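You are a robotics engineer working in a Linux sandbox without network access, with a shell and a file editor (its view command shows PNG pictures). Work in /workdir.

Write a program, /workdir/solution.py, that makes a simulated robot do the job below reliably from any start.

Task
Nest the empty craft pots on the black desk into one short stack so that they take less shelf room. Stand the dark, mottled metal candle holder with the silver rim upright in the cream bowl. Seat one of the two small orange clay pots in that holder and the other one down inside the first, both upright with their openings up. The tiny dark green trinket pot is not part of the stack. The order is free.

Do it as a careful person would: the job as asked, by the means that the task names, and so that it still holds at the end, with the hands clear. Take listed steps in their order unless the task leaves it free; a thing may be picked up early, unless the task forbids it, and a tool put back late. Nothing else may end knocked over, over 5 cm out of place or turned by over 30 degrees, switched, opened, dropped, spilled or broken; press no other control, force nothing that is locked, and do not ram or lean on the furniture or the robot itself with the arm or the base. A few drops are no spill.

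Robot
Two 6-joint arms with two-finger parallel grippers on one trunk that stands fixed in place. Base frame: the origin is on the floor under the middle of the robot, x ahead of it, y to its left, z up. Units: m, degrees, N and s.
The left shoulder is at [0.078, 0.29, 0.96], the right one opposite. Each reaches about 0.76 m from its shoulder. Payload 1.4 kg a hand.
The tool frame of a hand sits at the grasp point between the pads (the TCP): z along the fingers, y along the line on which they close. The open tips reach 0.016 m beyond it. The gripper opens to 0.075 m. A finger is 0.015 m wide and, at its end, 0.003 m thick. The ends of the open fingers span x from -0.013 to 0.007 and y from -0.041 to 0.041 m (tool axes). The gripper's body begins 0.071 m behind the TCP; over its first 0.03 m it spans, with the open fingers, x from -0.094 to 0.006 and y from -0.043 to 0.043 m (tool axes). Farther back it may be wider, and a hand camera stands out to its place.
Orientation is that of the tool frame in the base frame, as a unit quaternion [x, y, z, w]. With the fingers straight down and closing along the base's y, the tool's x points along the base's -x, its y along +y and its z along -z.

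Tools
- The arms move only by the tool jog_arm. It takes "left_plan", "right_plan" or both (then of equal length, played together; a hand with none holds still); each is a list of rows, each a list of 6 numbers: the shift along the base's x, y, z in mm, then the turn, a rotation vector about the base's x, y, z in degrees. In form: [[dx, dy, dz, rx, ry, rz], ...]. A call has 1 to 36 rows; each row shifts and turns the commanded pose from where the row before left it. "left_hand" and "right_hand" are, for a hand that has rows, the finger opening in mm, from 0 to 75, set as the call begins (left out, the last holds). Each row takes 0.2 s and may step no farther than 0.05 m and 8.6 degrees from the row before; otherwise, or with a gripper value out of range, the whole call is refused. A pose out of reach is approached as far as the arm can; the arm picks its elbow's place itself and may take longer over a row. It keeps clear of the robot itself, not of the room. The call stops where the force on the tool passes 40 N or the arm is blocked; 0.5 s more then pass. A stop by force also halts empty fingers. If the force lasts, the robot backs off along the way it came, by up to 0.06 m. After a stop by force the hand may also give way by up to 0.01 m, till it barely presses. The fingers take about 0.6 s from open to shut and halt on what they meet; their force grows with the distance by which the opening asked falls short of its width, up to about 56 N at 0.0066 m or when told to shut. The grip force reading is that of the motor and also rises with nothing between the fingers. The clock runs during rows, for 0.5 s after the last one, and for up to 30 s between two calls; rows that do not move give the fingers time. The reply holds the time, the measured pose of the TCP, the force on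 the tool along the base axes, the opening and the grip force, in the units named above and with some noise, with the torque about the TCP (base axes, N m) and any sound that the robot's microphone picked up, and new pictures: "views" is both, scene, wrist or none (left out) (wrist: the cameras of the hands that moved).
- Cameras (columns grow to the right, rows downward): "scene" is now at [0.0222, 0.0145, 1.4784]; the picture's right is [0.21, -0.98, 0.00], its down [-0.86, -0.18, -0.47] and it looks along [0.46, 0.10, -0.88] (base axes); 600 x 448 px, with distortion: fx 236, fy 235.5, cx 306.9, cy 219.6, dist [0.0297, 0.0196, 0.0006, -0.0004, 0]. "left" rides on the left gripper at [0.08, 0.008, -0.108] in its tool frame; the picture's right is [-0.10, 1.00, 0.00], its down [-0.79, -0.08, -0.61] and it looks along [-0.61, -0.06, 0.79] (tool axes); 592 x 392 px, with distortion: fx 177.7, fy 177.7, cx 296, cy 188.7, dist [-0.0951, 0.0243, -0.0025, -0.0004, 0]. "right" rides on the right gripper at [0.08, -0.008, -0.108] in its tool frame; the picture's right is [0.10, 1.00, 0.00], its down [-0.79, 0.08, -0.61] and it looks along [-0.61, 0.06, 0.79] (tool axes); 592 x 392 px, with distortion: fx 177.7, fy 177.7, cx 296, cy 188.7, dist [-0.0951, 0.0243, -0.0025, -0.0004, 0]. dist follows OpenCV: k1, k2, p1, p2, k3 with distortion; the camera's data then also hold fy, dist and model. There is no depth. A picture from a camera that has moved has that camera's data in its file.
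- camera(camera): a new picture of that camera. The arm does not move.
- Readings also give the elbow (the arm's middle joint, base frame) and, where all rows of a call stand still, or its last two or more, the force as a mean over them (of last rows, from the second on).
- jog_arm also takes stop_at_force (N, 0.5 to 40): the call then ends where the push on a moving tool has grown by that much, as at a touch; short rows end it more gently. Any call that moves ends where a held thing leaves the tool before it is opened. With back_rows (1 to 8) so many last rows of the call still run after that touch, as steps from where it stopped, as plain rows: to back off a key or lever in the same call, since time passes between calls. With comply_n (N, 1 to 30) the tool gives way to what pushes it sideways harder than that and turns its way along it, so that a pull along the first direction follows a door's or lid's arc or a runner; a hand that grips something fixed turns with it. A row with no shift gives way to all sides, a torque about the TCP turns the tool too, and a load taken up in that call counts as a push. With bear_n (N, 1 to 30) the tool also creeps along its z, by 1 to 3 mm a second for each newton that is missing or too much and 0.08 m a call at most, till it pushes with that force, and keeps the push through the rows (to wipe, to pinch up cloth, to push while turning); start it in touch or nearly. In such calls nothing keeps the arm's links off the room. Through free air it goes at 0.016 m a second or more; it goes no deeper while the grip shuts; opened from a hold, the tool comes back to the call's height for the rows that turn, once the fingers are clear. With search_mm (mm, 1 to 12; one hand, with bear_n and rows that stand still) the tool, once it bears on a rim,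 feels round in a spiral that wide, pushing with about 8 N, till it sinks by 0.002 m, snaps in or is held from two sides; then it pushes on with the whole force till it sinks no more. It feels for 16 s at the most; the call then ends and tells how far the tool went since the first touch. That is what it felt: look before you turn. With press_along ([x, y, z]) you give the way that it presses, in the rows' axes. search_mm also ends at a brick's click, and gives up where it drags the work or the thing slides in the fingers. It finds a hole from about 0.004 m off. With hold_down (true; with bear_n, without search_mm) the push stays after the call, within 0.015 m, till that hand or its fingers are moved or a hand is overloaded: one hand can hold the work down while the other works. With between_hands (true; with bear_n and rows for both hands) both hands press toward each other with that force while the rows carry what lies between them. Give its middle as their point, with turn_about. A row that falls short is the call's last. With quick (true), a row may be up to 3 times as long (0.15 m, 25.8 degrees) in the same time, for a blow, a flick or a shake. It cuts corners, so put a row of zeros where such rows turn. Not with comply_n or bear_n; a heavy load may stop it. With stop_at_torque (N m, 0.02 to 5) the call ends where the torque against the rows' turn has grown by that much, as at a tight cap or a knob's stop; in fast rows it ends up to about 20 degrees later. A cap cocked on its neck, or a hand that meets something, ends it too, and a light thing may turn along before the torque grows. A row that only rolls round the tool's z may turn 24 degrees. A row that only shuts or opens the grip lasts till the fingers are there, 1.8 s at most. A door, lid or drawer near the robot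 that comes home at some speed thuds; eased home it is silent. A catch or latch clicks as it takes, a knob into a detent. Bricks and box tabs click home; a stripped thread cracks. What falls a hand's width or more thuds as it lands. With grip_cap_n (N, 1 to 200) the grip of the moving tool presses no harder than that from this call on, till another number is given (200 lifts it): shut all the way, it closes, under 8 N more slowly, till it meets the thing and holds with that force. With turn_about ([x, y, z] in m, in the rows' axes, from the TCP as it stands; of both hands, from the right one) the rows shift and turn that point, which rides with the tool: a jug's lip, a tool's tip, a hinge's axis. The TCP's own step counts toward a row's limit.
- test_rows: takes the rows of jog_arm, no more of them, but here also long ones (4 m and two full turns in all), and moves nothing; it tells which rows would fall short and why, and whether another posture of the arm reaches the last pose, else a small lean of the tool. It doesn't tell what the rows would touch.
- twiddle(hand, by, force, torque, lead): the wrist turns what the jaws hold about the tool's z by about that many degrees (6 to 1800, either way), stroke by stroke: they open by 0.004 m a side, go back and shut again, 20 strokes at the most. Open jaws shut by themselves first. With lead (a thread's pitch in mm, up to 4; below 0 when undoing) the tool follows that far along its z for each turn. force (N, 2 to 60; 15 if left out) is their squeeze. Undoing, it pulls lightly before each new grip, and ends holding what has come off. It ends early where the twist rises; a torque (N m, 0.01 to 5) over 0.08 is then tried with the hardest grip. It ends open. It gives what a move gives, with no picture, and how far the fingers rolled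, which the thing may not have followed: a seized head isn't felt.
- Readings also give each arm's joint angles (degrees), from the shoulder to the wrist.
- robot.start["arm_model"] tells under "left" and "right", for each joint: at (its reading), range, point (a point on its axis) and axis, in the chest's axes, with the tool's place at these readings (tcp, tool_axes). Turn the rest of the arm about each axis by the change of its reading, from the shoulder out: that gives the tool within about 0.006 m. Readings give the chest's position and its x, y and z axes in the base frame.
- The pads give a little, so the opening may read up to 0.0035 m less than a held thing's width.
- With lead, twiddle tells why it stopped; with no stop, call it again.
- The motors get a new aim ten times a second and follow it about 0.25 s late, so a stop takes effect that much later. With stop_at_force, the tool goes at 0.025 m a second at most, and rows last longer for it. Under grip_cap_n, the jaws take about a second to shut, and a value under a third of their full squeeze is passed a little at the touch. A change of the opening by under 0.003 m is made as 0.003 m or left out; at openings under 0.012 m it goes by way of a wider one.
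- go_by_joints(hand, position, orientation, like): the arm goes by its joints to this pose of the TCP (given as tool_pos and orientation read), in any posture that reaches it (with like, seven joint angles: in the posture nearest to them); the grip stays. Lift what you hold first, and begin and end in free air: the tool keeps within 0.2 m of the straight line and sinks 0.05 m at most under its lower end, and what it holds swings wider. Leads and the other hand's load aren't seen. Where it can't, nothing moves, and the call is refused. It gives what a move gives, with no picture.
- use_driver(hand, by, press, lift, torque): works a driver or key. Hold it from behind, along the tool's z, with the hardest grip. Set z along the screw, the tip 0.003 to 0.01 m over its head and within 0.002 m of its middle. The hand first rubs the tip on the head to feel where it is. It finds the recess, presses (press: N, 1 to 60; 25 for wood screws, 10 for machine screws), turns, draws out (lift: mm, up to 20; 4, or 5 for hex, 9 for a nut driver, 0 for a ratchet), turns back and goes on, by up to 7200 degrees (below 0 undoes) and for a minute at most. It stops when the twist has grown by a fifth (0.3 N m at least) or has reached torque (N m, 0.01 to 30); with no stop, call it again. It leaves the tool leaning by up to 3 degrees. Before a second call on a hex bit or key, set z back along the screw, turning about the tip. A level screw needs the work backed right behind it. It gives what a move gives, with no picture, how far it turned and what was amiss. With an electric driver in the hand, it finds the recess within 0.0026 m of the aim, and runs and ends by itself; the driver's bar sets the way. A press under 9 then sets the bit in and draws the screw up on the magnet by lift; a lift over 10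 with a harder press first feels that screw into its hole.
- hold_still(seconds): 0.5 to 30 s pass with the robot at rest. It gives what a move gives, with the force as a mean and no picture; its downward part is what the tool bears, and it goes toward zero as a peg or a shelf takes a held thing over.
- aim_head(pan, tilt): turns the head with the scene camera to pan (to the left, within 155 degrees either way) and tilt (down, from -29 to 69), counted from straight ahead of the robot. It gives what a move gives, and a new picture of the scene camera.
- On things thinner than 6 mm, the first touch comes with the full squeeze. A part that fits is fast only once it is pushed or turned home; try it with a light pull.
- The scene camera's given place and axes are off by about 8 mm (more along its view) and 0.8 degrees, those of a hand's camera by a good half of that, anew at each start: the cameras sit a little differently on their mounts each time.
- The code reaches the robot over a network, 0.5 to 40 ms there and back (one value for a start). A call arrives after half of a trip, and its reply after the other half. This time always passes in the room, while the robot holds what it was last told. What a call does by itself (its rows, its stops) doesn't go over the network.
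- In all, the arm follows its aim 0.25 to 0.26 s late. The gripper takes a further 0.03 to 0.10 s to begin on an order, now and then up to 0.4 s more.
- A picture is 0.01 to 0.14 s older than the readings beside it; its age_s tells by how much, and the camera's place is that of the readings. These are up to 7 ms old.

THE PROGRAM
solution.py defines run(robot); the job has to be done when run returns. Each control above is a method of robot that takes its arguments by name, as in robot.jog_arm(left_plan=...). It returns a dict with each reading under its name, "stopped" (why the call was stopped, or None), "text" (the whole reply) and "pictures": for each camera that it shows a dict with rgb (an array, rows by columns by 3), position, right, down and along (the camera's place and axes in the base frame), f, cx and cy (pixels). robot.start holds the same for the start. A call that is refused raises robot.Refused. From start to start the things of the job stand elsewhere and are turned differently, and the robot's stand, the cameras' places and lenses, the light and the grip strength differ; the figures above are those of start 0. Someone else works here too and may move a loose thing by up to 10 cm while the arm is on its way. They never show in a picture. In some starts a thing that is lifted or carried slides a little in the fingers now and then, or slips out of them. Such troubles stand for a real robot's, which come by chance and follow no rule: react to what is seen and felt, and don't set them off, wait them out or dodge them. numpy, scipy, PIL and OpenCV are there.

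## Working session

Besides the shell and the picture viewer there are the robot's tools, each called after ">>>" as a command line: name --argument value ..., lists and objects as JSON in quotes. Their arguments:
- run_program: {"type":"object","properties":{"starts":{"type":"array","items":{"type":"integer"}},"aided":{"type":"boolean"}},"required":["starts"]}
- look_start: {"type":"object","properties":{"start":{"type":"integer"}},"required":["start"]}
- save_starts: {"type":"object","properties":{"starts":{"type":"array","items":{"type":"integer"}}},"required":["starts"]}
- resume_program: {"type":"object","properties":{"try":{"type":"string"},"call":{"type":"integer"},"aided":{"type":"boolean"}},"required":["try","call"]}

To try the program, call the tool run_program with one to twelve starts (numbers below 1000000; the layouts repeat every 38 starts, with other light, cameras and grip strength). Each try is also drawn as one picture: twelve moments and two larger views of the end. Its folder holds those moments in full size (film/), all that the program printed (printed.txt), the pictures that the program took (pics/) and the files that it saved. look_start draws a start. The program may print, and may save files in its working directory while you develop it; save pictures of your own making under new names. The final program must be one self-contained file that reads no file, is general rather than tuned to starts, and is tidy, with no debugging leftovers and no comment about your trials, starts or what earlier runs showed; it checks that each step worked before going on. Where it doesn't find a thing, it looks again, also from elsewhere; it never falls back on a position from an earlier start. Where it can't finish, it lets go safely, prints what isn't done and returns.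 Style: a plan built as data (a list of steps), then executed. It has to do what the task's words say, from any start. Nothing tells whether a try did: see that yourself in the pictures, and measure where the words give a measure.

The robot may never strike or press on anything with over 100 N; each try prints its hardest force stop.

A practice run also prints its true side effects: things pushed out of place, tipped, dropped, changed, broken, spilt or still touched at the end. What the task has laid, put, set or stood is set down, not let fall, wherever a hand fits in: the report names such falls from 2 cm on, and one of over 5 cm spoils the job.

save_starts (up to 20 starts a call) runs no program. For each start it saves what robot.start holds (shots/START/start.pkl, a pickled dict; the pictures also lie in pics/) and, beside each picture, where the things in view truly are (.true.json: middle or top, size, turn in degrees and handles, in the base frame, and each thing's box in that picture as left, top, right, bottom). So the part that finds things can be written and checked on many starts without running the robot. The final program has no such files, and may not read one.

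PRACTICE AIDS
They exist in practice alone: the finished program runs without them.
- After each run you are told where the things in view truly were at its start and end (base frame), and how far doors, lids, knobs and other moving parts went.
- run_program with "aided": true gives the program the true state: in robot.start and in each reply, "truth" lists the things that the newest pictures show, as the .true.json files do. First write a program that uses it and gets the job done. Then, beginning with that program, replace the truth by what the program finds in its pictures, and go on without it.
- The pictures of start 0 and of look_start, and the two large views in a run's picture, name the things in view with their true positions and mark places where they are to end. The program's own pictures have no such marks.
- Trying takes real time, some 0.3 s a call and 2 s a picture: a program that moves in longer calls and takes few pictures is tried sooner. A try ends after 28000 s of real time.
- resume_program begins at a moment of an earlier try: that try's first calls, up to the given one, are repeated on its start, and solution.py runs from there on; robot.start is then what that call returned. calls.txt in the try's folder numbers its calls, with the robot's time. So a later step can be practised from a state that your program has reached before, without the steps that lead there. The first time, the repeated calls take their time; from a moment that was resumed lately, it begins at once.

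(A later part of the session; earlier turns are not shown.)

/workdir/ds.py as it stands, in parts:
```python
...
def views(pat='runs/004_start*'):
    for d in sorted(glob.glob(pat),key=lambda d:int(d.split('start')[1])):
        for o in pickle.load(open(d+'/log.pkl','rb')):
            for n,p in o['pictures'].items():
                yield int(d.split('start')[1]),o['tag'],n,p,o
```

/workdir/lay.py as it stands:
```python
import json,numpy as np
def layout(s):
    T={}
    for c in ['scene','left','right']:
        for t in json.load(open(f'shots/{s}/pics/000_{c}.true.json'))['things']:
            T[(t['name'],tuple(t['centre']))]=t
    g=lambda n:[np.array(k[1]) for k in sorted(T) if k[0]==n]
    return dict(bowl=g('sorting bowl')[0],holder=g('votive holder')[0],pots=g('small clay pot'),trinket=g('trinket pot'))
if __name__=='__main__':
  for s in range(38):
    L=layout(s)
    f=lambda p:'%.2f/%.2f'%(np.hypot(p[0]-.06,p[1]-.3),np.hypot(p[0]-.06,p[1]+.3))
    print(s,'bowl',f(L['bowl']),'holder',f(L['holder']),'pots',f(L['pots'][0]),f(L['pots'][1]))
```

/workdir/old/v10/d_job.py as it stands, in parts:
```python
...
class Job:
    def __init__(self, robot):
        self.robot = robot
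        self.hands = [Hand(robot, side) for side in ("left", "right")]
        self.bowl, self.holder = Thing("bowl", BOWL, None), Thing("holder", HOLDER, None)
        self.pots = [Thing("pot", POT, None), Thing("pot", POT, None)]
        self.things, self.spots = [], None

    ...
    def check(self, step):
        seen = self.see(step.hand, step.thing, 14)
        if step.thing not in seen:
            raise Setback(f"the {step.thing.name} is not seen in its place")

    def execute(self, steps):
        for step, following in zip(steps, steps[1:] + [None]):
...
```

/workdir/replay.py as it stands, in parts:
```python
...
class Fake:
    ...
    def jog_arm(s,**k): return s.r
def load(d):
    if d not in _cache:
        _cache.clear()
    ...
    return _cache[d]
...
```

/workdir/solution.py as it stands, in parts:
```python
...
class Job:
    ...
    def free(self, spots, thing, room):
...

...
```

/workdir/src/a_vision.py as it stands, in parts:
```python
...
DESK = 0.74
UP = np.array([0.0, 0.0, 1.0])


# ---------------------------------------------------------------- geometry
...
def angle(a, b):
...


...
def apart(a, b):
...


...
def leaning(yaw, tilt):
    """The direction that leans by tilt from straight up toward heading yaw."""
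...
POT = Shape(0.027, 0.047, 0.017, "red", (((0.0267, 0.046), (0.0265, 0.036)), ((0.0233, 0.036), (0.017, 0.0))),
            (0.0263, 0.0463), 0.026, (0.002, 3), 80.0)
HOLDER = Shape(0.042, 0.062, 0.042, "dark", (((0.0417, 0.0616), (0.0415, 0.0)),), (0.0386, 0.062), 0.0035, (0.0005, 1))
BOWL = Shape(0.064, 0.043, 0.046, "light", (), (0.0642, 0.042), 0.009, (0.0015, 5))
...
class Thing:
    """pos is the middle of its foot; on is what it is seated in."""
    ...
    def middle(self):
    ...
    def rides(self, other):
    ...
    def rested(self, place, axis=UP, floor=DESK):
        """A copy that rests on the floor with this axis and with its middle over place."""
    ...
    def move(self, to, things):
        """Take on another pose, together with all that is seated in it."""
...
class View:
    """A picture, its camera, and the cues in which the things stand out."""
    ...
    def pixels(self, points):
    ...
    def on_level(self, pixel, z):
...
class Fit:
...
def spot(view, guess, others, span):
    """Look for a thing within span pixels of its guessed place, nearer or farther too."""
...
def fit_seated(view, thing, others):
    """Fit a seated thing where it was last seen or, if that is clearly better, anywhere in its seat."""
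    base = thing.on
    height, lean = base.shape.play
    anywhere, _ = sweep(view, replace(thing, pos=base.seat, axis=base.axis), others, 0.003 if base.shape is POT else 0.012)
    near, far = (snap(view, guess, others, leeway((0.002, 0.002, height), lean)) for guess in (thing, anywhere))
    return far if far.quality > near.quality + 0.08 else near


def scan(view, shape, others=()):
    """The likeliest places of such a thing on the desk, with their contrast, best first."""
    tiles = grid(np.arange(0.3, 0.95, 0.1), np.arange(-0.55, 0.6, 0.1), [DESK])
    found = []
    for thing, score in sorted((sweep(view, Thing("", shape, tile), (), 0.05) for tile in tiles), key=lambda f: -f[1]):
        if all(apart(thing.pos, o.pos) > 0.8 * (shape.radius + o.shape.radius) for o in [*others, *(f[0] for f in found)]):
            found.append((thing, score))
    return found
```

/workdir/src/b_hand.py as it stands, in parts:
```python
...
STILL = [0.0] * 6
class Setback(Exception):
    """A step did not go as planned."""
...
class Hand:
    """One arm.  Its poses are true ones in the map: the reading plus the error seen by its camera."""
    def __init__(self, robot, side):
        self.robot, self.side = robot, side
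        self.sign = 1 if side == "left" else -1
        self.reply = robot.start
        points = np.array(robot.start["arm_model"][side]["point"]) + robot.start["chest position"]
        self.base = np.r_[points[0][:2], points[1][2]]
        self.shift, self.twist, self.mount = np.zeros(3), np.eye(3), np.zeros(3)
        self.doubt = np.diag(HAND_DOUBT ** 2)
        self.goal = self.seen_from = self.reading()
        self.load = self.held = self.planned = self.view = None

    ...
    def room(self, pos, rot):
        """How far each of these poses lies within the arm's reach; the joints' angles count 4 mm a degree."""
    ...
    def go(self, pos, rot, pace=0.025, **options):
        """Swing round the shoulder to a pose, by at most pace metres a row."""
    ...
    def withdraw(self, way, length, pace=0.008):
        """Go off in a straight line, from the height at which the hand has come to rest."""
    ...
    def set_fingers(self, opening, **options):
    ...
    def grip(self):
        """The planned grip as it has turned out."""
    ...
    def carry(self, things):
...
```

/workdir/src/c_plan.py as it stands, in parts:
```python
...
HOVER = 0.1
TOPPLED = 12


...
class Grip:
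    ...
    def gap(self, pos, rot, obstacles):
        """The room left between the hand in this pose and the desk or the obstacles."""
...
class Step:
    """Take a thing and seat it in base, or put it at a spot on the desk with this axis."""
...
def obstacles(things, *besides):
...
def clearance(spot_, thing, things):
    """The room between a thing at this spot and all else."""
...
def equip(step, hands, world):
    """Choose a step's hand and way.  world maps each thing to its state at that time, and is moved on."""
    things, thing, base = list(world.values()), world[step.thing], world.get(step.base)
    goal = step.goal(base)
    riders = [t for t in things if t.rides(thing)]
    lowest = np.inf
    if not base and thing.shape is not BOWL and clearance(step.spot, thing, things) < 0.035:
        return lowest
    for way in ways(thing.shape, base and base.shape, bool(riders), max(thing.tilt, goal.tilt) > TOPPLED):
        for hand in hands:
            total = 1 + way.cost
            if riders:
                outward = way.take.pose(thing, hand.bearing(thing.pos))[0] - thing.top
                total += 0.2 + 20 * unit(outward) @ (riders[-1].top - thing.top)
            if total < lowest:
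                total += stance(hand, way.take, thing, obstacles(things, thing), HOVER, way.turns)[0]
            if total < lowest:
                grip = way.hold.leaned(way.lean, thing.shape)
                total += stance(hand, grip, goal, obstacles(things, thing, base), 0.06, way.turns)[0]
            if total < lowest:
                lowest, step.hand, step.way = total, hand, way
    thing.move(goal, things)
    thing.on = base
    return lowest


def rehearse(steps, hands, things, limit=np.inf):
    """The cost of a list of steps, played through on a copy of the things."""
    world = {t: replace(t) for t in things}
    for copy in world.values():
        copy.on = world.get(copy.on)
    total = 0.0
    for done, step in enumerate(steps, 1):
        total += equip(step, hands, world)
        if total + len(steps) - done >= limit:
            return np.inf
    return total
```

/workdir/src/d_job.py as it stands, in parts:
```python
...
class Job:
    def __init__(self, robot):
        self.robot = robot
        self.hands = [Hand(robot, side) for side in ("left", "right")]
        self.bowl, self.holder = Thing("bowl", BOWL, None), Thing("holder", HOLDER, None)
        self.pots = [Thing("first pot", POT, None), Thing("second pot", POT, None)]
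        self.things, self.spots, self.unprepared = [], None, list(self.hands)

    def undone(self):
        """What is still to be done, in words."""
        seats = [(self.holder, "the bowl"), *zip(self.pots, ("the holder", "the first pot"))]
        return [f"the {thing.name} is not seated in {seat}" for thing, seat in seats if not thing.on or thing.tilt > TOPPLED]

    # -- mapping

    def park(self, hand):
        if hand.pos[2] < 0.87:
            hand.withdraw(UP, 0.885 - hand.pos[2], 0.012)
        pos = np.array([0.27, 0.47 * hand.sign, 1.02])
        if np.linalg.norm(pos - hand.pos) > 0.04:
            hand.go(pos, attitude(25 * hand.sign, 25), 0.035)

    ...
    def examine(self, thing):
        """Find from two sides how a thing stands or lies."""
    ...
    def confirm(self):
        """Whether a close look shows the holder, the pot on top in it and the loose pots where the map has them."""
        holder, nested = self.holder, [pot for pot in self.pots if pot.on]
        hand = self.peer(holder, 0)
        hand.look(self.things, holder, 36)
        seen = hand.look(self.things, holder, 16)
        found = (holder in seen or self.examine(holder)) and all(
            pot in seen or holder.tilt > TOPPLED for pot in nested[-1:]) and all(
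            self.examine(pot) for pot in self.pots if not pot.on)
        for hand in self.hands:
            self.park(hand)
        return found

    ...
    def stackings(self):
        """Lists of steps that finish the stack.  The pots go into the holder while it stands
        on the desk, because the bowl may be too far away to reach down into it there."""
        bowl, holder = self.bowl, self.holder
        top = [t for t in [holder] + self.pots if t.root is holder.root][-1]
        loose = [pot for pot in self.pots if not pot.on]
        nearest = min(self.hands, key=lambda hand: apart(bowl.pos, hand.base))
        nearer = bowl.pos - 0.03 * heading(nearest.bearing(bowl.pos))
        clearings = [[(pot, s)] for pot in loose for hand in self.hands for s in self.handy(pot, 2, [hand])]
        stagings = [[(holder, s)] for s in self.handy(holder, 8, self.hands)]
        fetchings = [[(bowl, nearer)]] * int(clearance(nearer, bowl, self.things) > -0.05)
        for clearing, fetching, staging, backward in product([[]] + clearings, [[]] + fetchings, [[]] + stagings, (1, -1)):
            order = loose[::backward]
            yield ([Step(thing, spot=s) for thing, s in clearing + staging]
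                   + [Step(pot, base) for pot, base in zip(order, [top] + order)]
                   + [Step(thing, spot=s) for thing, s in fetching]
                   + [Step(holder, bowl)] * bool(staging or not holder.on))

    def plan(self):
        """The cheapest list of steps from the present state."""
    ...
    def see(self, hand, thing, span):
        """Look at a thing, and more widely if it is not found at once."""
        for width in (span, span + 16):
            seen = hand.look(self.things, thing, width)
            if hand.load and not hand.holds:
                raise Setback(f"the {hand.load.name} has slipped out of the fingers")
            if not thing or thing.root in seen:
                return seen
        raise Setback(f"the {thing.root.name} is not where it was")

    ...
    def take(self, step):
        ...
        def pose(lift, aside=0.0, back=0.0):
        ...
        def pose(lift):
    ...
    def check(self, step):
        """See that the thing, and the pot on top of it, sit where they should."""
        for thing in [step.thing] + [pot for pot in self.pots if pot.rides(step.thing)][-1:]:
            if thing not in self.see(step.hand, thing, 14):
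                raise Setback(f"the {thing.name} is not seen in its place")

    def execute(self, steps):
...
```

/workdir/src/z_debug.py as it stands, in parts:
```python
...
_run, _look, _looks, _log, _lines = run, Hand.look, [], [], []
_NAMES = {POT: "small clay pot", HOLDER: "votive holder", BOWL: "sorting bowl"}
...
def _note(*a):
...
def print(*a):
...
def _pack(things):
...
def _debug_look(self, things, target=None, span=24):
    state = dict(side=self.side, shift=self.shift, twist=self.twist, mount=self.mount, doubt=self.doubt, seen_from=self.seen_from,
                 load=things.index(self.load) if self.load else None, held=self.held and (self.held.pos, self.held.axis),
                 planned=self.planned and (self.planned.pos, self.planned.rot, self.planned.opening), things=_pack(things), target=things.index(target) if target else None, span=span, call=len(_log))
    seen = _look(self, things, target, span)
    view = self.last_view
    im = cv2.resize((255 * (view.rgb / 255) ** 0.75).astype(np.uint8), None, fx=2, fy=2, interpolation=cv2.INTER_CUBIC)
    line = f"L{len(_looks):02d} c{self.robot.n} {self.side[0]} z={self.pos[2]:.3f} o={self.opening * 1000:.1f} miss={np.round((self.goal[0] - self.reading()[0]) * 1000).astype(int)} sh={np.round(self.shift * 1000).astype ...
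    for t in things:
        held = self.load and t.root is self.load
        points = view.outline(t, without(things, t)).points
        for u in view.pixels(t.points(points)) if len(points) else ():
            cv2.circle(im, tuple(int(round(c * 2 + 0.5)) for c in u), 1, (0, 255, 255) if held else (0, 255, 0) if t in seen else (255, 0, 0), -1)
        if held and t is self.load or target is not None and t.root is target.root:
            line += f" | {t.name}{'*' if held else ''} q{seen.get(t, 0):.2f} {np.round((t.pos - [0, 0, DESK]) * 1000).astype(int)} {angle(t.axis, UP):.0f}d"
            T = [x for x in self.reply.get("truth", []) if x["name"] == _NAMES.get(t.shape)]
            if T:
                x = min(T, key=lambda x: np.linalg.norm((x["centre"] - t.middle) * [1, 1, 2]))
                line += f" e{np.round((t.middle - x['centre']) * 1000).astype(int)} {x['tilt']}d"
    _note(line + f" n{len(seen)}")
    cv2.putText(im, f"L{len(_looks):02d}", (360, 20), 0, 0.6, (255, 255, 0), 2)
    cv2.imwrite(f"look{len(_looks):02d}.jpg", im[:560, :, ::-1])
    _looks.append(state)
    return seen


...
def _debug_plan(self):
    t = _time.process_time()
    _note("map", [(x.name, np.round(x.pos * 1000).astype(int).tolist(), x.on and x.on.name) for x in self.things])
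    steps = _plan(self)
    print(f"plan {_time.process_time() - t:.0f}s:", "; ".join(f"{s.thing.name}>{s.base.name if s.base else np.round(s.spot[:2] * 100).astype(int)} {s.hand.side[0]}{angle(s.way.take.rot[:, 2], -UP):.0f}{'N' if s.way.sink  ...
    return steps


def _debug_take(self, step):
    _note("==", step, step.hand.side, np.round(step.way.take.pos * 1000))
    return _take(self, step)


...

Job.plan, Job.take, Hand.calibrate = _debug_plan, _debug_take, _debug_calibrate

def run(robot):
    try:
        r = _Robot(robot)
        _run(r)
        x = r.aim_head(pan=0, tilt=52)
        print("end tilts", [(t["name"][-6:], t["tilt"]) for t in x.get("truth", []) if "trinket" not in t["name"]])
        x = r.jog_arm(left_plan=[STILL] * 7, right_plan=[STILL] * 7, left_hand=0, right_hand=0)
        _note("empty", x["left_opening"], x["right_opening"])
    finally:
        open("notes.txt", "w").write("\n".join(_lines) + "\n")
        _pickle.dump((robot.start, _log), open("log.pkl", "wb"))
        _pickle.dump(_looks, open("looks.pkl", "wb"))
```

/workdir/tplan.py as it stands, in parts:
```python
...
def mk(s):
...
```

```bash
cd /workdir && python3 - <<'E'
p='/workdir/src/c_plan.py';s=open(p).read()
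s=s.replace("total = 1 + way.cost","total = STEP_COST + way.cost").replace("total + len(steps) - done >= limit","total + STEP_COST * (len(steps) - done) >= limit").replace("TOPPLED = 12\n","STEP_COST = 1.5\n")
open(p,'w').write(s)
p='/workdir/src/a_vision.py';s=open(p).read()
s=s.replace("UP = np.array([0.0, 0.0, 1.0])\n","UP = np.array([0.0, 0.0, 1.0])\nTOPPLED = 12\n")
s=s.replace('''def scan(view, shape''','''def tumble(views, thing, others):
    """The resting pose that fits all the pictures best: upright, leaning, on its side or upside down."""
    lying = thing.shape.lying
    best = Fit(thing)
    for tilt, step in ((0, 360), (lying, 20), (180, 360), (35, 45)):
        for yaw in range(0, 360, step):
            fits = [spot(view, thing.rested(thing.middle, leaning(yaw, tilt)), others, 30) for view in views]
            quality = np.mean([fit.quality for fit in fits]) + 0.1 * (tilt == 0) - 0.1 * (tilt == 35)
            if quality > best.quality:
                axis = sum(fit.thing.axis for fit in fits)
                axis = leaning(np.degrees(np.arctan2(axis[1], axis[0])), angle(axis, UP) if tilt == 35 else tilt)
                place = views[-1].on_level(views[-1].pixels(fits[-1].thing.middle), thing.rested(axis, axis).middle[2])
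                best = Fit(thing.rested(place, axis), quality=quality)
    return best


def scan(view, shape''')
open(p,'w').write(s)

p='/workdir/src/z_debug.py';s=open(p).read()
s=s.replace("self.last_view","self.view")
s=s.replace('''f"{s.thing.name}>{s.base.name if s.base else np.round(s.spot[:2] * 100).astype(int)} {s.hand.side[0]}''','''f"{s.thing.name}>{s.base.name if s.base else np.round(s.spot[:2] * 100).astype(int)}{'' if s.axis[2] > 0.9 else 'lying'} {s.hand.side[0]}''')
s=s.replace('''_note("==", step, step.hand.side, np.round(step.way.take.pos * 1000))''','''_note("==", step.thing.name, step.base and step.base.name, step.hand.side, np.round(step.way.take.pos * 1000))''')
s=s.replace('''Job.plan, Job.take, Hand.calibrate =''','''_tumble, _tumbles = tumble, []


def tumble(views, thing, others):
    t = _time.process_time()
    fit = _tumble(views, thing, others)
    T = [x for x in _log[-1][2].get("truth", []) if x["name"] == _NAMES.get(thing.shape)]
    x = min(T, key=lambda x: np.linalg.norm(x["centre"] - thing.middle)) if T else None
    print(f"tumble{len(_tumbles)} {_time.process_time() - t:.0f}s {thing.name} q{fit.quality:.2f} tilt {fit.thing.tilt:.0f} yaw {np.degrees(np.arctan2(*fit.thing.axis[1::-1])):.0f}", np.round(fit.thing.middle * 1000), "truth", x and (x["centre"], x["tilt"]))
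    _tumbles.append(([dict(rgb=v.rgb.astype(np.uint8), pos=v.pos, rot=v.rot, lens=v.lens, dist=v.dist, free=v.free.astype(np.uint8)) for v in views], _pack([replace(t, on=None) for t in [thing] + others]), x))
    return fit


Job.plan, Job.take, Hand.calibrate =''')
s=s.replace('''        x = r.jog_arm(left_plan=[STILL] * 7, right_plan=[STILL] * 7, left_hand=0, right_hand=0)
        _note("empty", x["left_opening"], x["right_opening"])
''','')
s=s.replace('''        _pickle.dump(_looks, open("looks.pkl", "wb"))''','''        _pickle.dump(_looks, open("looks.pkl", "wb"))
        _pickle.dump(_tumbles, open("tumbles.pkl", "wb"))''')
s=s.replace('''(x.name, np.round(x.pos * 1000).astype(int).tolist(), x.on and x.on.name)''','''(x.name[:7], *np.round(x.pos[:2] * 1000).astype(int).tolist(), round(x.tilt), x.on and x.on.name)''')
open(p,'w').write(s)
E
cat > src/y_mess.py <<'E'


# ---- practice harness: drops a thing at random to make toppled states
MESSES, MESS_HOLDER = 2, False
_plan0, _messed = Job.plan, []


def _mess_plan(self):
    toppled = any(t.tilt > TOPPLED for t in self.things)
    if len(_messed) >= MESSES or toppled:
        return _plan0(self)
    rng = np.random.default_rng(int(self.robot.start["pictures"]["scene"]["rgb"].sum()) + len(_messed))
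    _messed.append(1)
    thing = self.holder if MESS_HOLDER else self.pots[rng.integers(2)]
    spots = [s for s in self.spots if clearance(s, thing, self.things) > 0.05]
    for _ in range(200):
        step = Step(thing, spot=spots[rng.integers(len(spots))])
        if rehearse([step], self.hands, self.things) < 8:
            break
    else:
        return _plan0(self)
    hand = step.hand
    self.take(step)
    hand.withdraw(UP, 0.08, 0.012)
    for _ in range(2000):
        goal = thing.rested(step.spot, leaning(rng.uniform(0, 360), rng.uniform(50, 100)), DESK + rng.uniform(0.03, 0.06))
        pos, rot = hand.grip.pose(goal, rng.uniform(0, 360))
        if hand.room(pos, rot)[0] > 0.02 and hand.room(pos + UP * 0.05, rot)[0] > 0.015 and hand.grip.gap(pos, rot, obstacles(self.things, thing)) > 0.02:
            break
    hand.go(pos + UP * 0.05, rot)
    hand.go(pos, rot)
    hand.carry(self.things)
    hand.set_fingers(0.075 if thing.shape is POT else 0.06)
    if thing.shape is HOLDER:
        hand.withdraw(goal.axis, 0.04)
    hand.load = None
    hand.withdraw(UP, 0.07)
    raise Setback("practice drop")


Job.plan = _mess_plan
E
cat > build.sh <<'E'
#!/bin/sh
cd /workdir
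F="src/a_vision.py src/b_hand.py src/c_plan.py src/d_job.py"
if [ "$1" = clean ]; then cat $F > solution.py
elif [ "$1" = mess ]; then cat $F src/z_debug.py src/y_mess.py > solution.py
else cat $F src/z_debug.py > solution.py; fi
python3 -m py_compile solution.py
E
./build.sh mess; python3 - <<'E'
import pickle
start,log=pickle.load(open('/workdir/runs/010_start0/log.pkl','rb'))
print([t for t in log[-2][2]['truth'] if 'clay' in t['name']])
E
```

```text
[{'name': 'small clay pot', 'centre': [0.542, -0.031, 0.763], 'size': [0.054, 0.047, 0.047], 'yaw': 15.0, 'tilt': 0, 'foot_top_z': [0.74, 0.787]}, {'name': 'small clay pot', 'centre': [0.419, 0.303, 0.76], 'size': [0.054, 0.047, 0.047], 'yaw': 6.0, 'tilt': 82, 'foot_top_z': [0.734, 0.786]}]
```

>>> run_program --starts '[14,16,20,21]' --aided true

```text
start 14: the program ran to its end; ended at 854 s after 465 calls; force stops 0; side effects: none; picture: runs/011_start14/film.png
truly, at the start (base frame, m): votive holder middle [0.508, -0.208, 0.771], turned 158.0 degrees; sorting bowl middle [0.729, 0.081, 0.762], turned 176.0 degrees; small clay pot middle [0.572, -0.053, 0.763], turned -119.0 degrees; small clay pot middle [0.69, 0.229, 0.763], turned 128.0 degrees
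truly, at the end (base frame, m): votive holder middle [0.73, 0.08, 0.78], turned -109.0 degrees; sorting bowl middle [0.729, 0.081, 0.762], turned 176.0 degrees; small clay pot middle [0.731, 0.073, 0.776], turned 72.0 degrees; small clay pot middle [0.729, 0.073, 0.802], turned -156.0 degrees
Setback: practice drop
tumble0 4s first pot q0.98 tilt 80 yaw -170 [530.  84. 764.] truth ([0.53, 0.071, 0.76], 82)
tumble1 5s second pot q1.09 tilt 0 yaw 0 [569. -36. 764.] truth ([0.572, -0.053, 0.763], 0)
plan 3s: first pot>[52 30] l35
Setback: practice drop
tumble2 5s first pot q0.93 tilt 80 yaw -10 [632. 158. 764.] truth ([0.629, 0.144, 0.76], 82)
tumble3 4s second pot q1.09 tilt 0 yaw 0 [523. 296. 764.] truth ([0.517, 0.285, 0.763], 0)
plan 4s: first pot>[52 20]lying l115; first pot>[52 20] l55
plan 8s: holder>[52  4] r27; first pot>holder l17; second pot>first pot l22; holder>bowl l62
Setback: the first pot is not where it was
tumble4 6s first pot q1.07 tilt 0 yaw 0 [520. 293. 764.] truth ([0.517, 0.285, 0.763], 0)
tumble5 6s second pot q1.09 tilt 0 yaw 0 [507. 118. 764.] truth ([0.504, 0.109, 0.763], 0)
plan 8s: second pot>holder l17; first pot>second pot l22; holder>bowl l62
  !! call 397 t=723.7 ['stopped in row 8 (left hand): the held thing left the tool; the commanded pose is now the measured one']
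Setback: stopped in row 8 (left hand): the held thing left the tool; the commanded pose is now the measured one
plan 1s: holder>bowl l62
Setback: the bowl is not where it was
Done: both pots are nested in the holder, and the holder stands in the bowl.
end tilts [('holder', 3), ('g bowl', 0), ('ay pot', 3), ('ay pot', 3)]

start 16: the program ran to its end; ended at 506 s after 168 calls; force stops 0; side effects: tower pots tipped; picture: runs/011_start16/film.png
truly, at the start (base frame, m): votive holder middle [0.462, -0.162, 0.771], turned -7.0 degrees; sorting bowl middle [0.604, -0.028, 0.762], turned 61.0 degrees; small clay pot middle [0.43, 0.091, 0.763], turned 180.0 degrees; small clay pot middle [0.589, 0.221, 0.763], turned -19.0 degrees
truly, at the end (base frame, m): votive holder middle [0.462, -0.162, 0.771], turned -7.0 degrees; sorting bowl middle [0.604, -0.028, 0.762], turned 61.0 degrees; small clay pot middle [0.759, 0.283, 0.76], turned -120.0 degrees; small clay pot middle [0.589, 0.221, 0.763], turned -19.0 degrees
Setback: practice drop
tumble0 4s first pot q0.99 tilt 80 yaw -44 [752. 274. 764.] truth ([0.759, 0.283, 0.76], 82)
tumble1 6s second pot q1.08 tilt 0 yaw 0 [590. 215. 764.] truth ([0.589, 0.221, 0.763], 0)
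Setback: no arm can get at everything
tumble2 4s first pot q0.99 tilt 80 yaw -44 [759. 275. 764.] truth ([0.759, 0.283, 0.76], 82)
tumble3 5s second pot q1.08 tilt 0 yaw 0 [594. 216. 764.] truth ([0.589, 0.221, 0.763], 0)
Setback: no arm can get at everything
tumble4 4s first pot q1.00 tilt 80 yaw -44 [763. 276. 764.] truth ([0.759, 0.283, 0.76], 82)
tumble5 4s second pot q1.08 tilt 0 yaw 0 [597. 216. 764.] truth ([0.589, 0.221, 0.763], 0)
Setback: no arm can get at everything
tumble6 6s first pot q0.99 tilt 80 yaw -44 [768. 276. 764.] truth ([0.759, 0.283, 0.76], 82)
tumble7 6s second pot q1.05 tilt 0 yaw 0 [599. 216. 764.] truth ([0.589, 0.221, 0.763], 0)
Setback: no arm can get at everything
tumble8 5s first pot q0.99 tilt 80 yaw -44 [766. 276. 764.] truth ([0.759, 0.283, 0.76], 82)
tumble9 4s second pot q1.07 tilt 0 yaw 0 [598. 216. 764.] truth ([0.589, 0.221, 0.763], 0)
Setback: no arm can get at everything
tumble10 5s first pot q0.97 tilt 80 yaw -44 [769. 276. 764.] truth ([0.759, 0.283, 0.76], 82)
tumble11 5s second pot q1.06 tilt 0 yaw 0 [600. 216. 764.] truth ([0.589, 0.221, 0.763], 0)
Setback: no arm can get at everything
tumble12 5s first pot q0.96 tilt 80 yaw -48 [768. 277. 764.] truth ([0.759, 0.283, 0.76], 82)
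tumble13 7s second pot q1.08 tilt 0 yaw 0 [601. 217. 764.] truth ([0.589, 0.221, 0.763], 0)
Setback: no arm can get at everything
tumble14 7s first pot q0.95 tilt 80 yaw -44 [769. 278. 764.] truth ([0.759, 0.283, 0.76], 82)
tumble15 6s second pot q1.09 tilt 0 yaw 0 [601. 217. 764.] truth ([0.589, 0.221, 0.763], 0)
Setback: no arm can get at everything
tumble16 7s first pot q0.97 tilt 80 yaw -45 [769. 278. 764.] truth ([0.759, 0.283, 0.76], 82)
tumble17 6s second pot q1.09 tilt 0 yaw 0 [600. 217. 764.] truth ([0.589, 0.221, 0.763], 0)
Setback: no arm can get at everything
Not done: the holder is not seated in the bowl; the first pot is not seated in the holder; the second pot is not seated in the first pot
end tilts [('holder', 0), ('g bowl', 0), ('ay pot', 82), ('ay pot', 0)]

start 20: the program ran to its end; ended at 563 s after 353 calls; force stops 0; side effects: none; picture: runs/011_start20/film.png
truly, at the start (base frame, m): votive holder middle [0.505, -0.189, 0.771], turned 32.0 degrees; sorting bowl middle [0.631, 0.018, 0.762], turned -31.0 degrees; small clay pot middle [0.373, 0.028, 0.763], turned -66.0 degrees; small clay pot middle [0.505, 0.254, 0.763], turned -108.0 degrees
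truly, at the end (base frame, m): votive holder middle [0.632, 0.018, 0.78], turned 87.0 degrees; sorting bowl middle [0.631, 0.018, 0.762], turned -31.0 degrees; small clay pot middle [0.633, 0.013, 0.776], turned -142.0 degrees; small clay pot middle [0.632, 0.012, 0.802], turned 84.0 degrees
Setback: practice drop
tumble0 5s first pot q1.10 tilt 0 yaw 0 [658. 192. 764.] truth ([0.655, 0.199, 0.763], 0)
tumble1 4s second pot q1.10 tilt 0 yaw 0 [370.  38. 764.] truth ([0.373, 0.028, 0.763], 0)
Setback: practice drop
tumble2 4s first pot q0.98 tilt 80 yaw 4 [487. 341. 764.] truth ([0.49, 0.336, 0.76], 82)
tumble3 5s second pot q1.10 tilt 0 yaw 0 [662. 199. 764.] truth ([0.655, 0.199, 0.763], 0)
plan 3s: first pot>[38 24]lying l85; first pot>[38 24] l35
plan 4s: holder>[38 -8] r12; first pot>holder l12; second pot>first pot l37; holder>bowl l42
Done: both pots are nested in the holder, and the holder stands in the bowl.
end tilts [('holder', 2), ('g bowl', 0), ('ay pot', 2), ('ay pot', 2)]

start 21: the program ran to its end; ended at 514 s after 285 calls; force stops 0; side effects: none; picture: runs/011_start21/film.png
truly, at the start (base frame, m): votive holder middle [0.62, -0.179, 0.771], turned -109.0 degrees; sorting bowl middle [0.666, 0.089, 0.762], turned 180.0 degrees; small clay pot middle [0.446, 0.027, 0.763], turned -1.0 degrees; small clay pot middle [0.437, 0.241, 0.763], turned -12.0 degrees
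truly, at the end (base frame, m): votive holder middle [0.667, 0.089, 0.78], turned -50.0 degrees; sorting bowl middle [0.666, 0.089, 0.762], turned 179.0 degrees; small clay pot middle [0.669, 0.082, 0.802], turned 84.0 degrees; small clay pot middle [0.671, 0.082, 0.776], turned 16.0 degrees
Setback: practice drop
tumble0 5s first pot q1.10 tilt 0 yaw 0 [ 612. -290.  764.] truth ([0.62, -0.295, 0.763], 0)
tumble1 4s second pot q1.10 tilt 0 yaw 0 [443.  38. 764.] truth ([0.446, 0.027, 0.763], 0)
Setback: practice drop
tumble2 5s first pot q1.09 tilt 0 yaw 0 [667. -54. 764.] truth ([0.673, -0.062, 0.763], 0)
tumble3 4s second pot q1.10 tilt 0 yaw 0 [ 611. -288.  764.] truth ([0.62, -0.295, 0.763], 0)
plan 6s: holder>[38 -4] r32; second pot>holder r27; first pot>second pot r52; holder>bowl l47
Setback: the second pot is not where it was
tumble4 6s first pot q1.08 tilt 0 yaw 0 [662. -57. 764.] truth ([0.673, -0.062, 0.763], 0)
tumble5 4s second pot q1.10 tilt 0 yaw 0 [ 540. -351.  764.] truth ([0.551, -0.36, 0.763], 0)
plan 4s: second pot>holder r12; first pot>second pot r47; holder>bowl l47
Setback: the second pot is not seen in its place
Done: both pots are nested in the holder, and the holder stands in the bowl.
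end tilts [('holder', 3), ('g bowl', 0), ('ay pot', 5), ('ay pot', 3)]
```

```bash
cd /workdir && cat > nt.sh <<'E'
#!/bin/sh
# nt.sh RUN PATTERN BEFORE AFTER
d=$(ls -d runs/*$1 | tail -1)
grep -B$3 -A$4 -E "$2" $d/notes.txt | sed -e 's/ sh=.*tw=\[[^]]*\]//' -e 's/| [a-z]* pot q0.00[^|]*|/|/' -e 's/approached as far as the arm can: //' -e 's/  */ /g'| cut -c1-250
E
chmod +x nt.sh; ./nt.sh start14 "bowl is not where|left the tool" 5 4 | tail -32; echo; ./nt.sh start21 "not seen in" 4 3
```

```text
L76 c364 l z=0.897 o=14.3 miss=[-2 1 3] | holder q0.98 [520 35 0] 0d e[6 9 0] 0d | first pot q0.86 [518 29 31] 2d e[ 5 11 0] 0d | second pot q0.00 [518 29 5] 2d e[ 4 10 2] 0d n3
L77 c367 l z=0.846 o=14.3 miss=[ 0 0 -1] | holder q0.92 [521 36 0] 0d e[ 7 10 0] 0d | first pot q0.83 [521 29 30] 0d e[ 7 10 0] 0d | second pot q0.00 [521 29 5] 2d e[ 6 11 2] 0d n3
L78 c376 l z=0.809 o=14.3 miss=[ -9 5 -14] | holder q0.65 [515 34 0] 0d e[ 4 10 0] 0d | first pot q0.96 [515 27 29] 3d e[ 6 10 -1] 0d | second pot q0.00 [515 27 5] 2d e[ 4 11 2] 0d n3
L79 c382 l z=0.848 o=14.3 miss=[0 0 1] | holder q0.77 [513 30 0] 0d e[16 3 0] 0d | first pot q0.88 [507 25 32] 2d e[9 6 1] 0d | second pot q0.00 [507 25 5] 2d e[9 6 2] 0d n3
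L80 c392 l z=0.793 o=14.3 miss=[1 0 3] | holder q0.79 [513 34 0] 0d e[10 7 0] 0d | second pot q0.00 [507 28 5] 2d e[ 5 10 2] 0d n2
 !! call 397 t=723.7 ['stopped in row 8 (left hand): the held thing left the tool; the commanded pose is now the measured one']
Setback: stopped in row 8 (left hand): the held thing left the tool; the commanded pose is now the measured one
L81 c405 l z=0.889 o=20.0 miss=[-2 1 -9] | holder q0.79 [509 45 0] 0d e[5 7 0] 0d | second pot q0.00 [509 45 29] 0d e[10 16 -1] 2d n2
L82 c406 l z=0.889 o=20.0 miss=[-2 1 -9] | holder q0.80 [509 45 0] 0d e[5 7 0] 0d | second pot q0.00 [509 45 29] 0d e[10 16 -1] 2d n2
L83 c410 l z=0.890 o=20.0 miss=[-1 1 -9] | holder q0.78 [509 44 0] 0d e[5 6 0] 0d | second pot q0.00 [509 44 29] 0d e[10 15 -1] 2d n2
L84 c411 l z=0.890 o=20.0 miss=[-1 1 -9] | holder q0.77 [509 44 0] 0d e[5 6 0] 0d | second pot q0.00 [509 44 29] 0d e[10 15 -1] 2d n2
--
L91 c439 l z=0.885 o=2.4 miss=[ -4 6 -12] | bowl q0.61 [741 93 0] 0d e[12 12 -1] 0d | holder* q0.90 [728 83 83] 3d e[5 6 7] 2d n2
L92 c443 l z=0.837 o=2.4 miss=[ 0 -1 1] | bowl q0.80 [736 89 0] 0d e[ 7 8 -1] 0d | holder* q0.84 [746 94 39] 6d e[8 7 1] 5d n2
L93 c453 l z=0.808 o=2.4 miss=[-3 3 2] | bowl q0.88 [735 87 0] 0d e[ 6 6 -1] 0d | holder* q0.77 [740 86 9] 4d e[8 6 0] 3d n2
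L94 c457 l z=0.889 o=12.4 miss=[-4 2 -7] | bowl q0.00 [735 87 0] 0d e[ 6 6 -1] 0d | holder q0.76 [732 85 10] 3d e[1 6 1] 3d | second pot q0.94 [733 82 39] 4d e[2 9 1] 3d n2
L95 c458 l z=0.889 o=12.4 miss=[-4 2 -7] | bowl q0.00 [735 87 0] 0d e[ 6 6 -1] 0d | holder q0.82 [733 85 10] 3d e[2 7 1] 3d | second pot q0.97 [734 82 39] 5d e[3 8 0] 3d n2
Setback: the bowl is not where it was
L96 c462 l z=0.899 o=20.5 miss=[ 0 0 -19] | bowl q0.72 [732 90 0] 0d e[ 3 9 -1] 0d | holder q0.80 [733 85 8] 3d e[ 2 7 -1] 3d | second pot q0.90 [732 84 37] 5d e[ 1 11 -2] 3d n3
L97 c463 l z=0.899 o=20.5 miss=[ 0 0 -19] | bowl q0.75 [732 90 0] 0d e[ 3 9 -1] 0d | holder q0.82 [734 86 7] 3d e[ 4 7 -2] 3d | second pot q0.90 [733 84 36] 6d e[ 2 11 -2] 3d n3
Done: both pots are nested in the holder, and the holder stands in the bowl.
end tilts [('holder', 3), ('g bowl', 0), ('ay pot', 3), ('ay pot', 3)]

L56 c259 l z=0.837 o=5.5 miss=[ 0 1 -1] | bowl q0.94 [658 97 0] 0d e[-8 8 -1] 0d | holder* q0.81 [660 97 44] 0d e[-7 7 0] 1d n2
L57 c273 l z=0.804 o=5.5 miss=[-3 1 -1] | bowl q0.93 [658 97 0] 0d e[-8 8 -1] 0d | holder* q0.50 [662 96 10] 1d e[-7 6 0] 2d n2
L58 c277 l z=0.877 o=15.4 miss=[-1 0 1] | bowl q0.92 [658 97 0] 0d e[-8 8 -1] 0d | holder q0.78 [660 99 7] 3d e[-8 9 -2] 3d | first pot q0.80 [663 91 39] 5d e[-8 9 0] 5d | second pot q0.00 [663 91 12] 4d e[-9 7 -1] 3d n3
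L59 c278 l z=0.877 o=15.4 miss=[-1 0 1] | bowl q0.93 [658 97 0] 0d e[-8 8 -1] 0d | holder q0.78 [661 98 6] 3d e[-7 8 -3] 3d | first pot q0.83 [664 89 38] 6d e[-7 8 0] 5d | second pot q0.00 [664 89 11] 4d e[-8 6 -1] 3d n3
Setback: the second pot is not seen in its place
L60 c282 l z=0.898 o=20.6 miss=[ -3 0 -17] | bowl q0.90 [660 96 0] 0d e[-6 7 -1] 0d | holder q0.96 [663 93 8] 3d e[-5 5 -1] 3d | second pot q0.84 [664 89 39] 5d e[-7 8 0] 5d n3
L61 c283 l z=0.898 o=20.6 miss=[ -3 0 -17] | bowl q0.90 [660 96 0] 0d e[-6 7 -1] 0d | holder q0.96 [664 94 7] 3d e[-5 5 -2] 3d | second pot q0.84 [665 89 39] 6d e[-6 7 0] 5d n3
Done: both pots are nested in the holder, and the holder stands in the bowl.
```

```bash
cd /workdir && python3 - <<'E'
p='/workdir/src/d_job.py';s=open(p).read()
s=s.replace('''[Thing("first pot", POT, None), Thing("second pot", POT, None)]''','''[Thing("pot", POT, None), Thing("pot", POT, None)]''')
a=s.index("        seats = [(self.holder");b=s.index("    # -- mapping")
s=s[:a]+'''        return [f"a {thing.name} is not seated upright in the {seat}"
                for thing, seat in ((self.holder, "bowl"), *((pot, "holder") for pot in self.pots))
                if not thing.on or thing.tilt > TOPPLED]

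    def topmost(self, thing):
        """What is on top of the stack that rises from this thing."""
        return next((self.topmost(t) for t in self.things if t.on is thing), thing)

'''+s[b:]
s=s.replace('''        holder, nested = self.holder, [pot for pot in self.pots if pot.on]
''','''        holder, top = self.holder, self.topmost(self.holder)
''')
s=s.replace('''        found = (holder in seen or self.examine(holder)) and all(
            pot in seen or holder.tilt > TOPPLED for pot in nested[-1:]) and all(
            self.examine(pot) for pot in self.pots if not pot.on)
''','''        found = ((holder in seen or self.examine(holder))
                 and (top is holder or top in seen or holder.tilt > TOPPLED)
                 and all(self.examine(pot) for pot in self.pots if not pot.on))
''')
s=s.replace('''        top = [t for t in [holder] + self.pots if t.root is holder.root][-1]
''','')
s=s.replace("zip(order, [top] + order)","zip(order, [self.topmost(holder)] + order)")
s=s.replace('''        for thing in [step.thing] + [pot for pot in self.pots if pot.rides(step.thing)][-1:]:
            if thing not in self.see(step.hand, thing, 14):
                raise Setback(f"the {thing.name} is not seen in its place")
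''','''        seen = self.see(step.hand, step.thing, 14)
        for thing in (step.thing, self.topmost(step.thing)):
            if thing not in seen:
                raise Setback(f"the {thing.name} is not seen in its place")
''')
s=s.replace("if not thing or thing.root in seen:","if not thing or thing in seen or thing.root in seen:")
open(p,'w').write(s)
p='/workdir/src/a_vision.py';s=open(p).read()
s=s.replace("others, 0.003 if base.shape is POT else 0.012)","others, 0.012)")
open(p,'w').write(s)
E
cat > t20.py <<'E'
import sys
from tplan import *
j=mk(16)
j.things=[j.bowl,j.holder]+j.pots
j.bowl.pos=np.array([0.9,-0.5,DESK]);j.holder.pos=np.array([0.9,0.5,DESK]);j.pots[1].pos=np.array([0.95,0.0,DESK])
j.spots=j.spots[(np.abs(j.spots[:,1])<0.3)]
shape=sys.argv[1]
t=j.pots[0] if shape=='pot' else j.holder
for x,y in ((0.35,0.1),(0.5,0.0),(0.55,0.2),(0.62,0.0),(0.68,0.2),(0.72,0.2),(0.76,0.28)):
    line=f"{x} {y} r={min(apart((x,y),h.base) for h in j.hands):.2f} "
    for ax in [leaning(a,t.shape.lying) for a in range(0,360,30)]+[-UP]:
        t.move(t.rested(np.array([x,y]),ax),j.things)
        try:
            st=j.plan();line+=f" {len(st)}:{rehearse(st,j.hands,j.things):4.1f}"
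        except Setback: line+="    -  "
    print(line,flush=True)
E
(python3 t20.py pot > v/cov_pot.txt &  python3 t20.py holder > v/cov_holder.txt; wait); cat v/cov_pot.txt v/cov_holder.txt
```

```text
0.35 0.1 r=0.35  2: 3.3 1: 1.6 1: 1.6 1: 1.7 1: 2.4 1: 2.0 1: 2.2 1: 1.7 1: 1.6 1: 1.9 1: 1.7 1: 2.6    -  
0.5 0.0 r=0.53  2: 3.6 2: 3.6 1: 2.6 1: 2.4 1: 2.5 1: 1.7 1: 2.2 1: 1.7 1: 2.3 1: 2.2 1: 2.6 2: 3.6    -  
0.55 0.2 r=0.50  2: 3.5 2: 3.5 2: 3.4 1: 1.7 1: 2.4 1: 2.4 1: 2.3 1: 2.4 1: 1.6 1: 3.1 2: 3.5 2: 3.5    -  
0.62 0.0 r=0.64  2: 4.6 2: 4.5 2: 4.5 1: 3.9 1: 2.6 1: 2.3 1: 2.2 1: 2.1 1: 2.4 1: 3.9 2: 4.5 2: 4.5    -  
0.68 0.2 r=0.63  2: 4.0 2: 4.4 2: 5.5 2: 5.8 1: 3.2 1: 2.3 1: 2.3 1: 2.7 1: 5.1 2: 7.9 2: 5.1 2: 4.2    -  
0.72 0.2 r=0.67  2: 7.0 2: 7.4    -      -   1: 5.9 1: 3.3 1: 3.1 1: 4.0    -      -   2: 7.2 2: 7.6    -  
0.76 0.28 r=0.70     -      -      -      -      -   1: 5.0 1: 3.6 1: 4.8    -      -      -      -      -  
0.35 0.1 r=0.35     -   1: 2.6 1: 2.0 1: 1.7 1: 2.5 1: 1.9 1: 1.6 1: 1.5 1: 1.9 1: 1.9 1: 1.7 1: 2.6    -  
0.5 0.0 r=0.53     -      -   1: 2.0 1: 1.7 1: 2.4 1: 2.0 1: 1.6 1: 1.6 1: 1.5 1: 1.6 1: 2.0    -      -  
0.55 0.2 r=0.50     -      -   1: 2.5 1: 1.8 1: 1.6 1: 1.9 1: 1.6 1: 1.6 1: 1.6 1: 1.6 1: 2.2 1: 4.7    -  
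0.62 0.0 r=0.64     -      -   1: 2.5 1: 1.6 1: 1.6 1: 1.5 1: 1.5 1: 1.6 1: 1.5 1: 1.6 1: 2.5    -      -  
0.68 0.2 r=0.63     -      -      -   1: 1.9 1: 1.5 1: 1.6 1: 1.6 1: 1.5 1: 1.7 1: 2.8    -      -      -  
0.72 0.2 r=0.67     -      -      -   1: 2.5 1: 1.5 1: 1.6 1: 1.6 1: 1.5 1: 1.8 1: 3.6    -      -      -  
0.76 0.28 r=0.70     -      -      -   1: 2.9 1: 1.8 1: 1.5 1: 1.6 1: 1.5 1: 1.9 1: 3.2    -      -      -  
```

```bash
cd /workdir && cat > t21.py <<'E'
import sys
from tplan import *
np.set_printoptions(precision=2,suppress=True)
for s in range(0,24,2):
    start=pickle.load(open(f'shots/{s}/start.pkl','rb'));L=layout(s)
    for side in ('left','right'):
        p=np.array(start[side+'_tool_pos'])
        if abs(p[1])>0.3: continue
        v=View(start['pictures'][side]);line=f"{s} {side[0]} {p}"
        for sh,T in ((BOWL,[L['bowl']]),(HOLDER,[L['holder']]),(POT,L['pots'])):
            sc=scan(v,sh)
            line+=" | "+" ".join(f"{max([x for t,x in sc if apart(t.pos,q)<0.06]+[0]):.2f}" for q in T)+f" f{max(x for t,x in sc if all(apart(t.pos,q)>=0.06 for q in T)):.2f}"
        print(line,flush=True)
E
python3 t21.py
```

```text
0 l [0.3  0.15 0.99] | 0.70 f0.84 | 0.21 f0.80 | 0.99 0.01 f0.27
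2 l [0.26 0.1  1.03] | 0.00 f0.56 | 0.00 f0.75 | 0.99 1.00 f0.34
2 r [ 0.28 -0.17  1.03] | 0.88 f0.59 | 0.99 f0.66 | 0.99 0.05 f0.30
4 l [0.31 0.12 0.99] | 0.69 f0.76 | 0.34 f0.76 | 0.94 1.00 f0.40
6 l [0.26 0.09 0.99] | 0.99 f0.71 | 0.00 f0.69 | 0.99 0.93 f0.16
8 l [0.24 0.13 1.03] | 0.99 f0.59 | 0.37 f0.77 | 1.00 0.73 f0.30
10 l [0.33 0.22 0.99] | 1.00 f0.72 | 0.23 f0.75 | 0.99 0.03 f0.44
12 l [0.31 0.11 0.99] | 1.00 f0.76 | 0.58 f0.82 | 0.77 0.15 f0.42
12 r [ 0.3  -0.15  0.99] | 0.10 f0.68 | 0.00 f0.74 | 0.94 0.93 f0.30
14 l [0.26 0.08 0.99] | 0.86 f0.65 | 0.75 f0.77 | 0.76 0.78 f0.42
16 l [0.3  0.14 0.99] | 0.32 f0.68 | 1.00 f0.77 | 1.00 1.00 f0.26
18 l [0.26 0.08 0.99] | 1.00 f0.80 | 0.57 f0.80 | 1.00 1.00 f0.40
18 r [ 0.29 -0.16  1.03] | 0.00 f0.74 | 0.64 f0.74 | 0.11 0.97 f0.29
20 l [0.26 0.09 0.99] | 0.78 f0.74 | 0.60 f0.70 | 1.00 0.00 f0.25
22 l [0.29 0.17 0.99] | 0.83 f0.85 | 0.61 f0.69 | 0.99 0.00 f0.25
```

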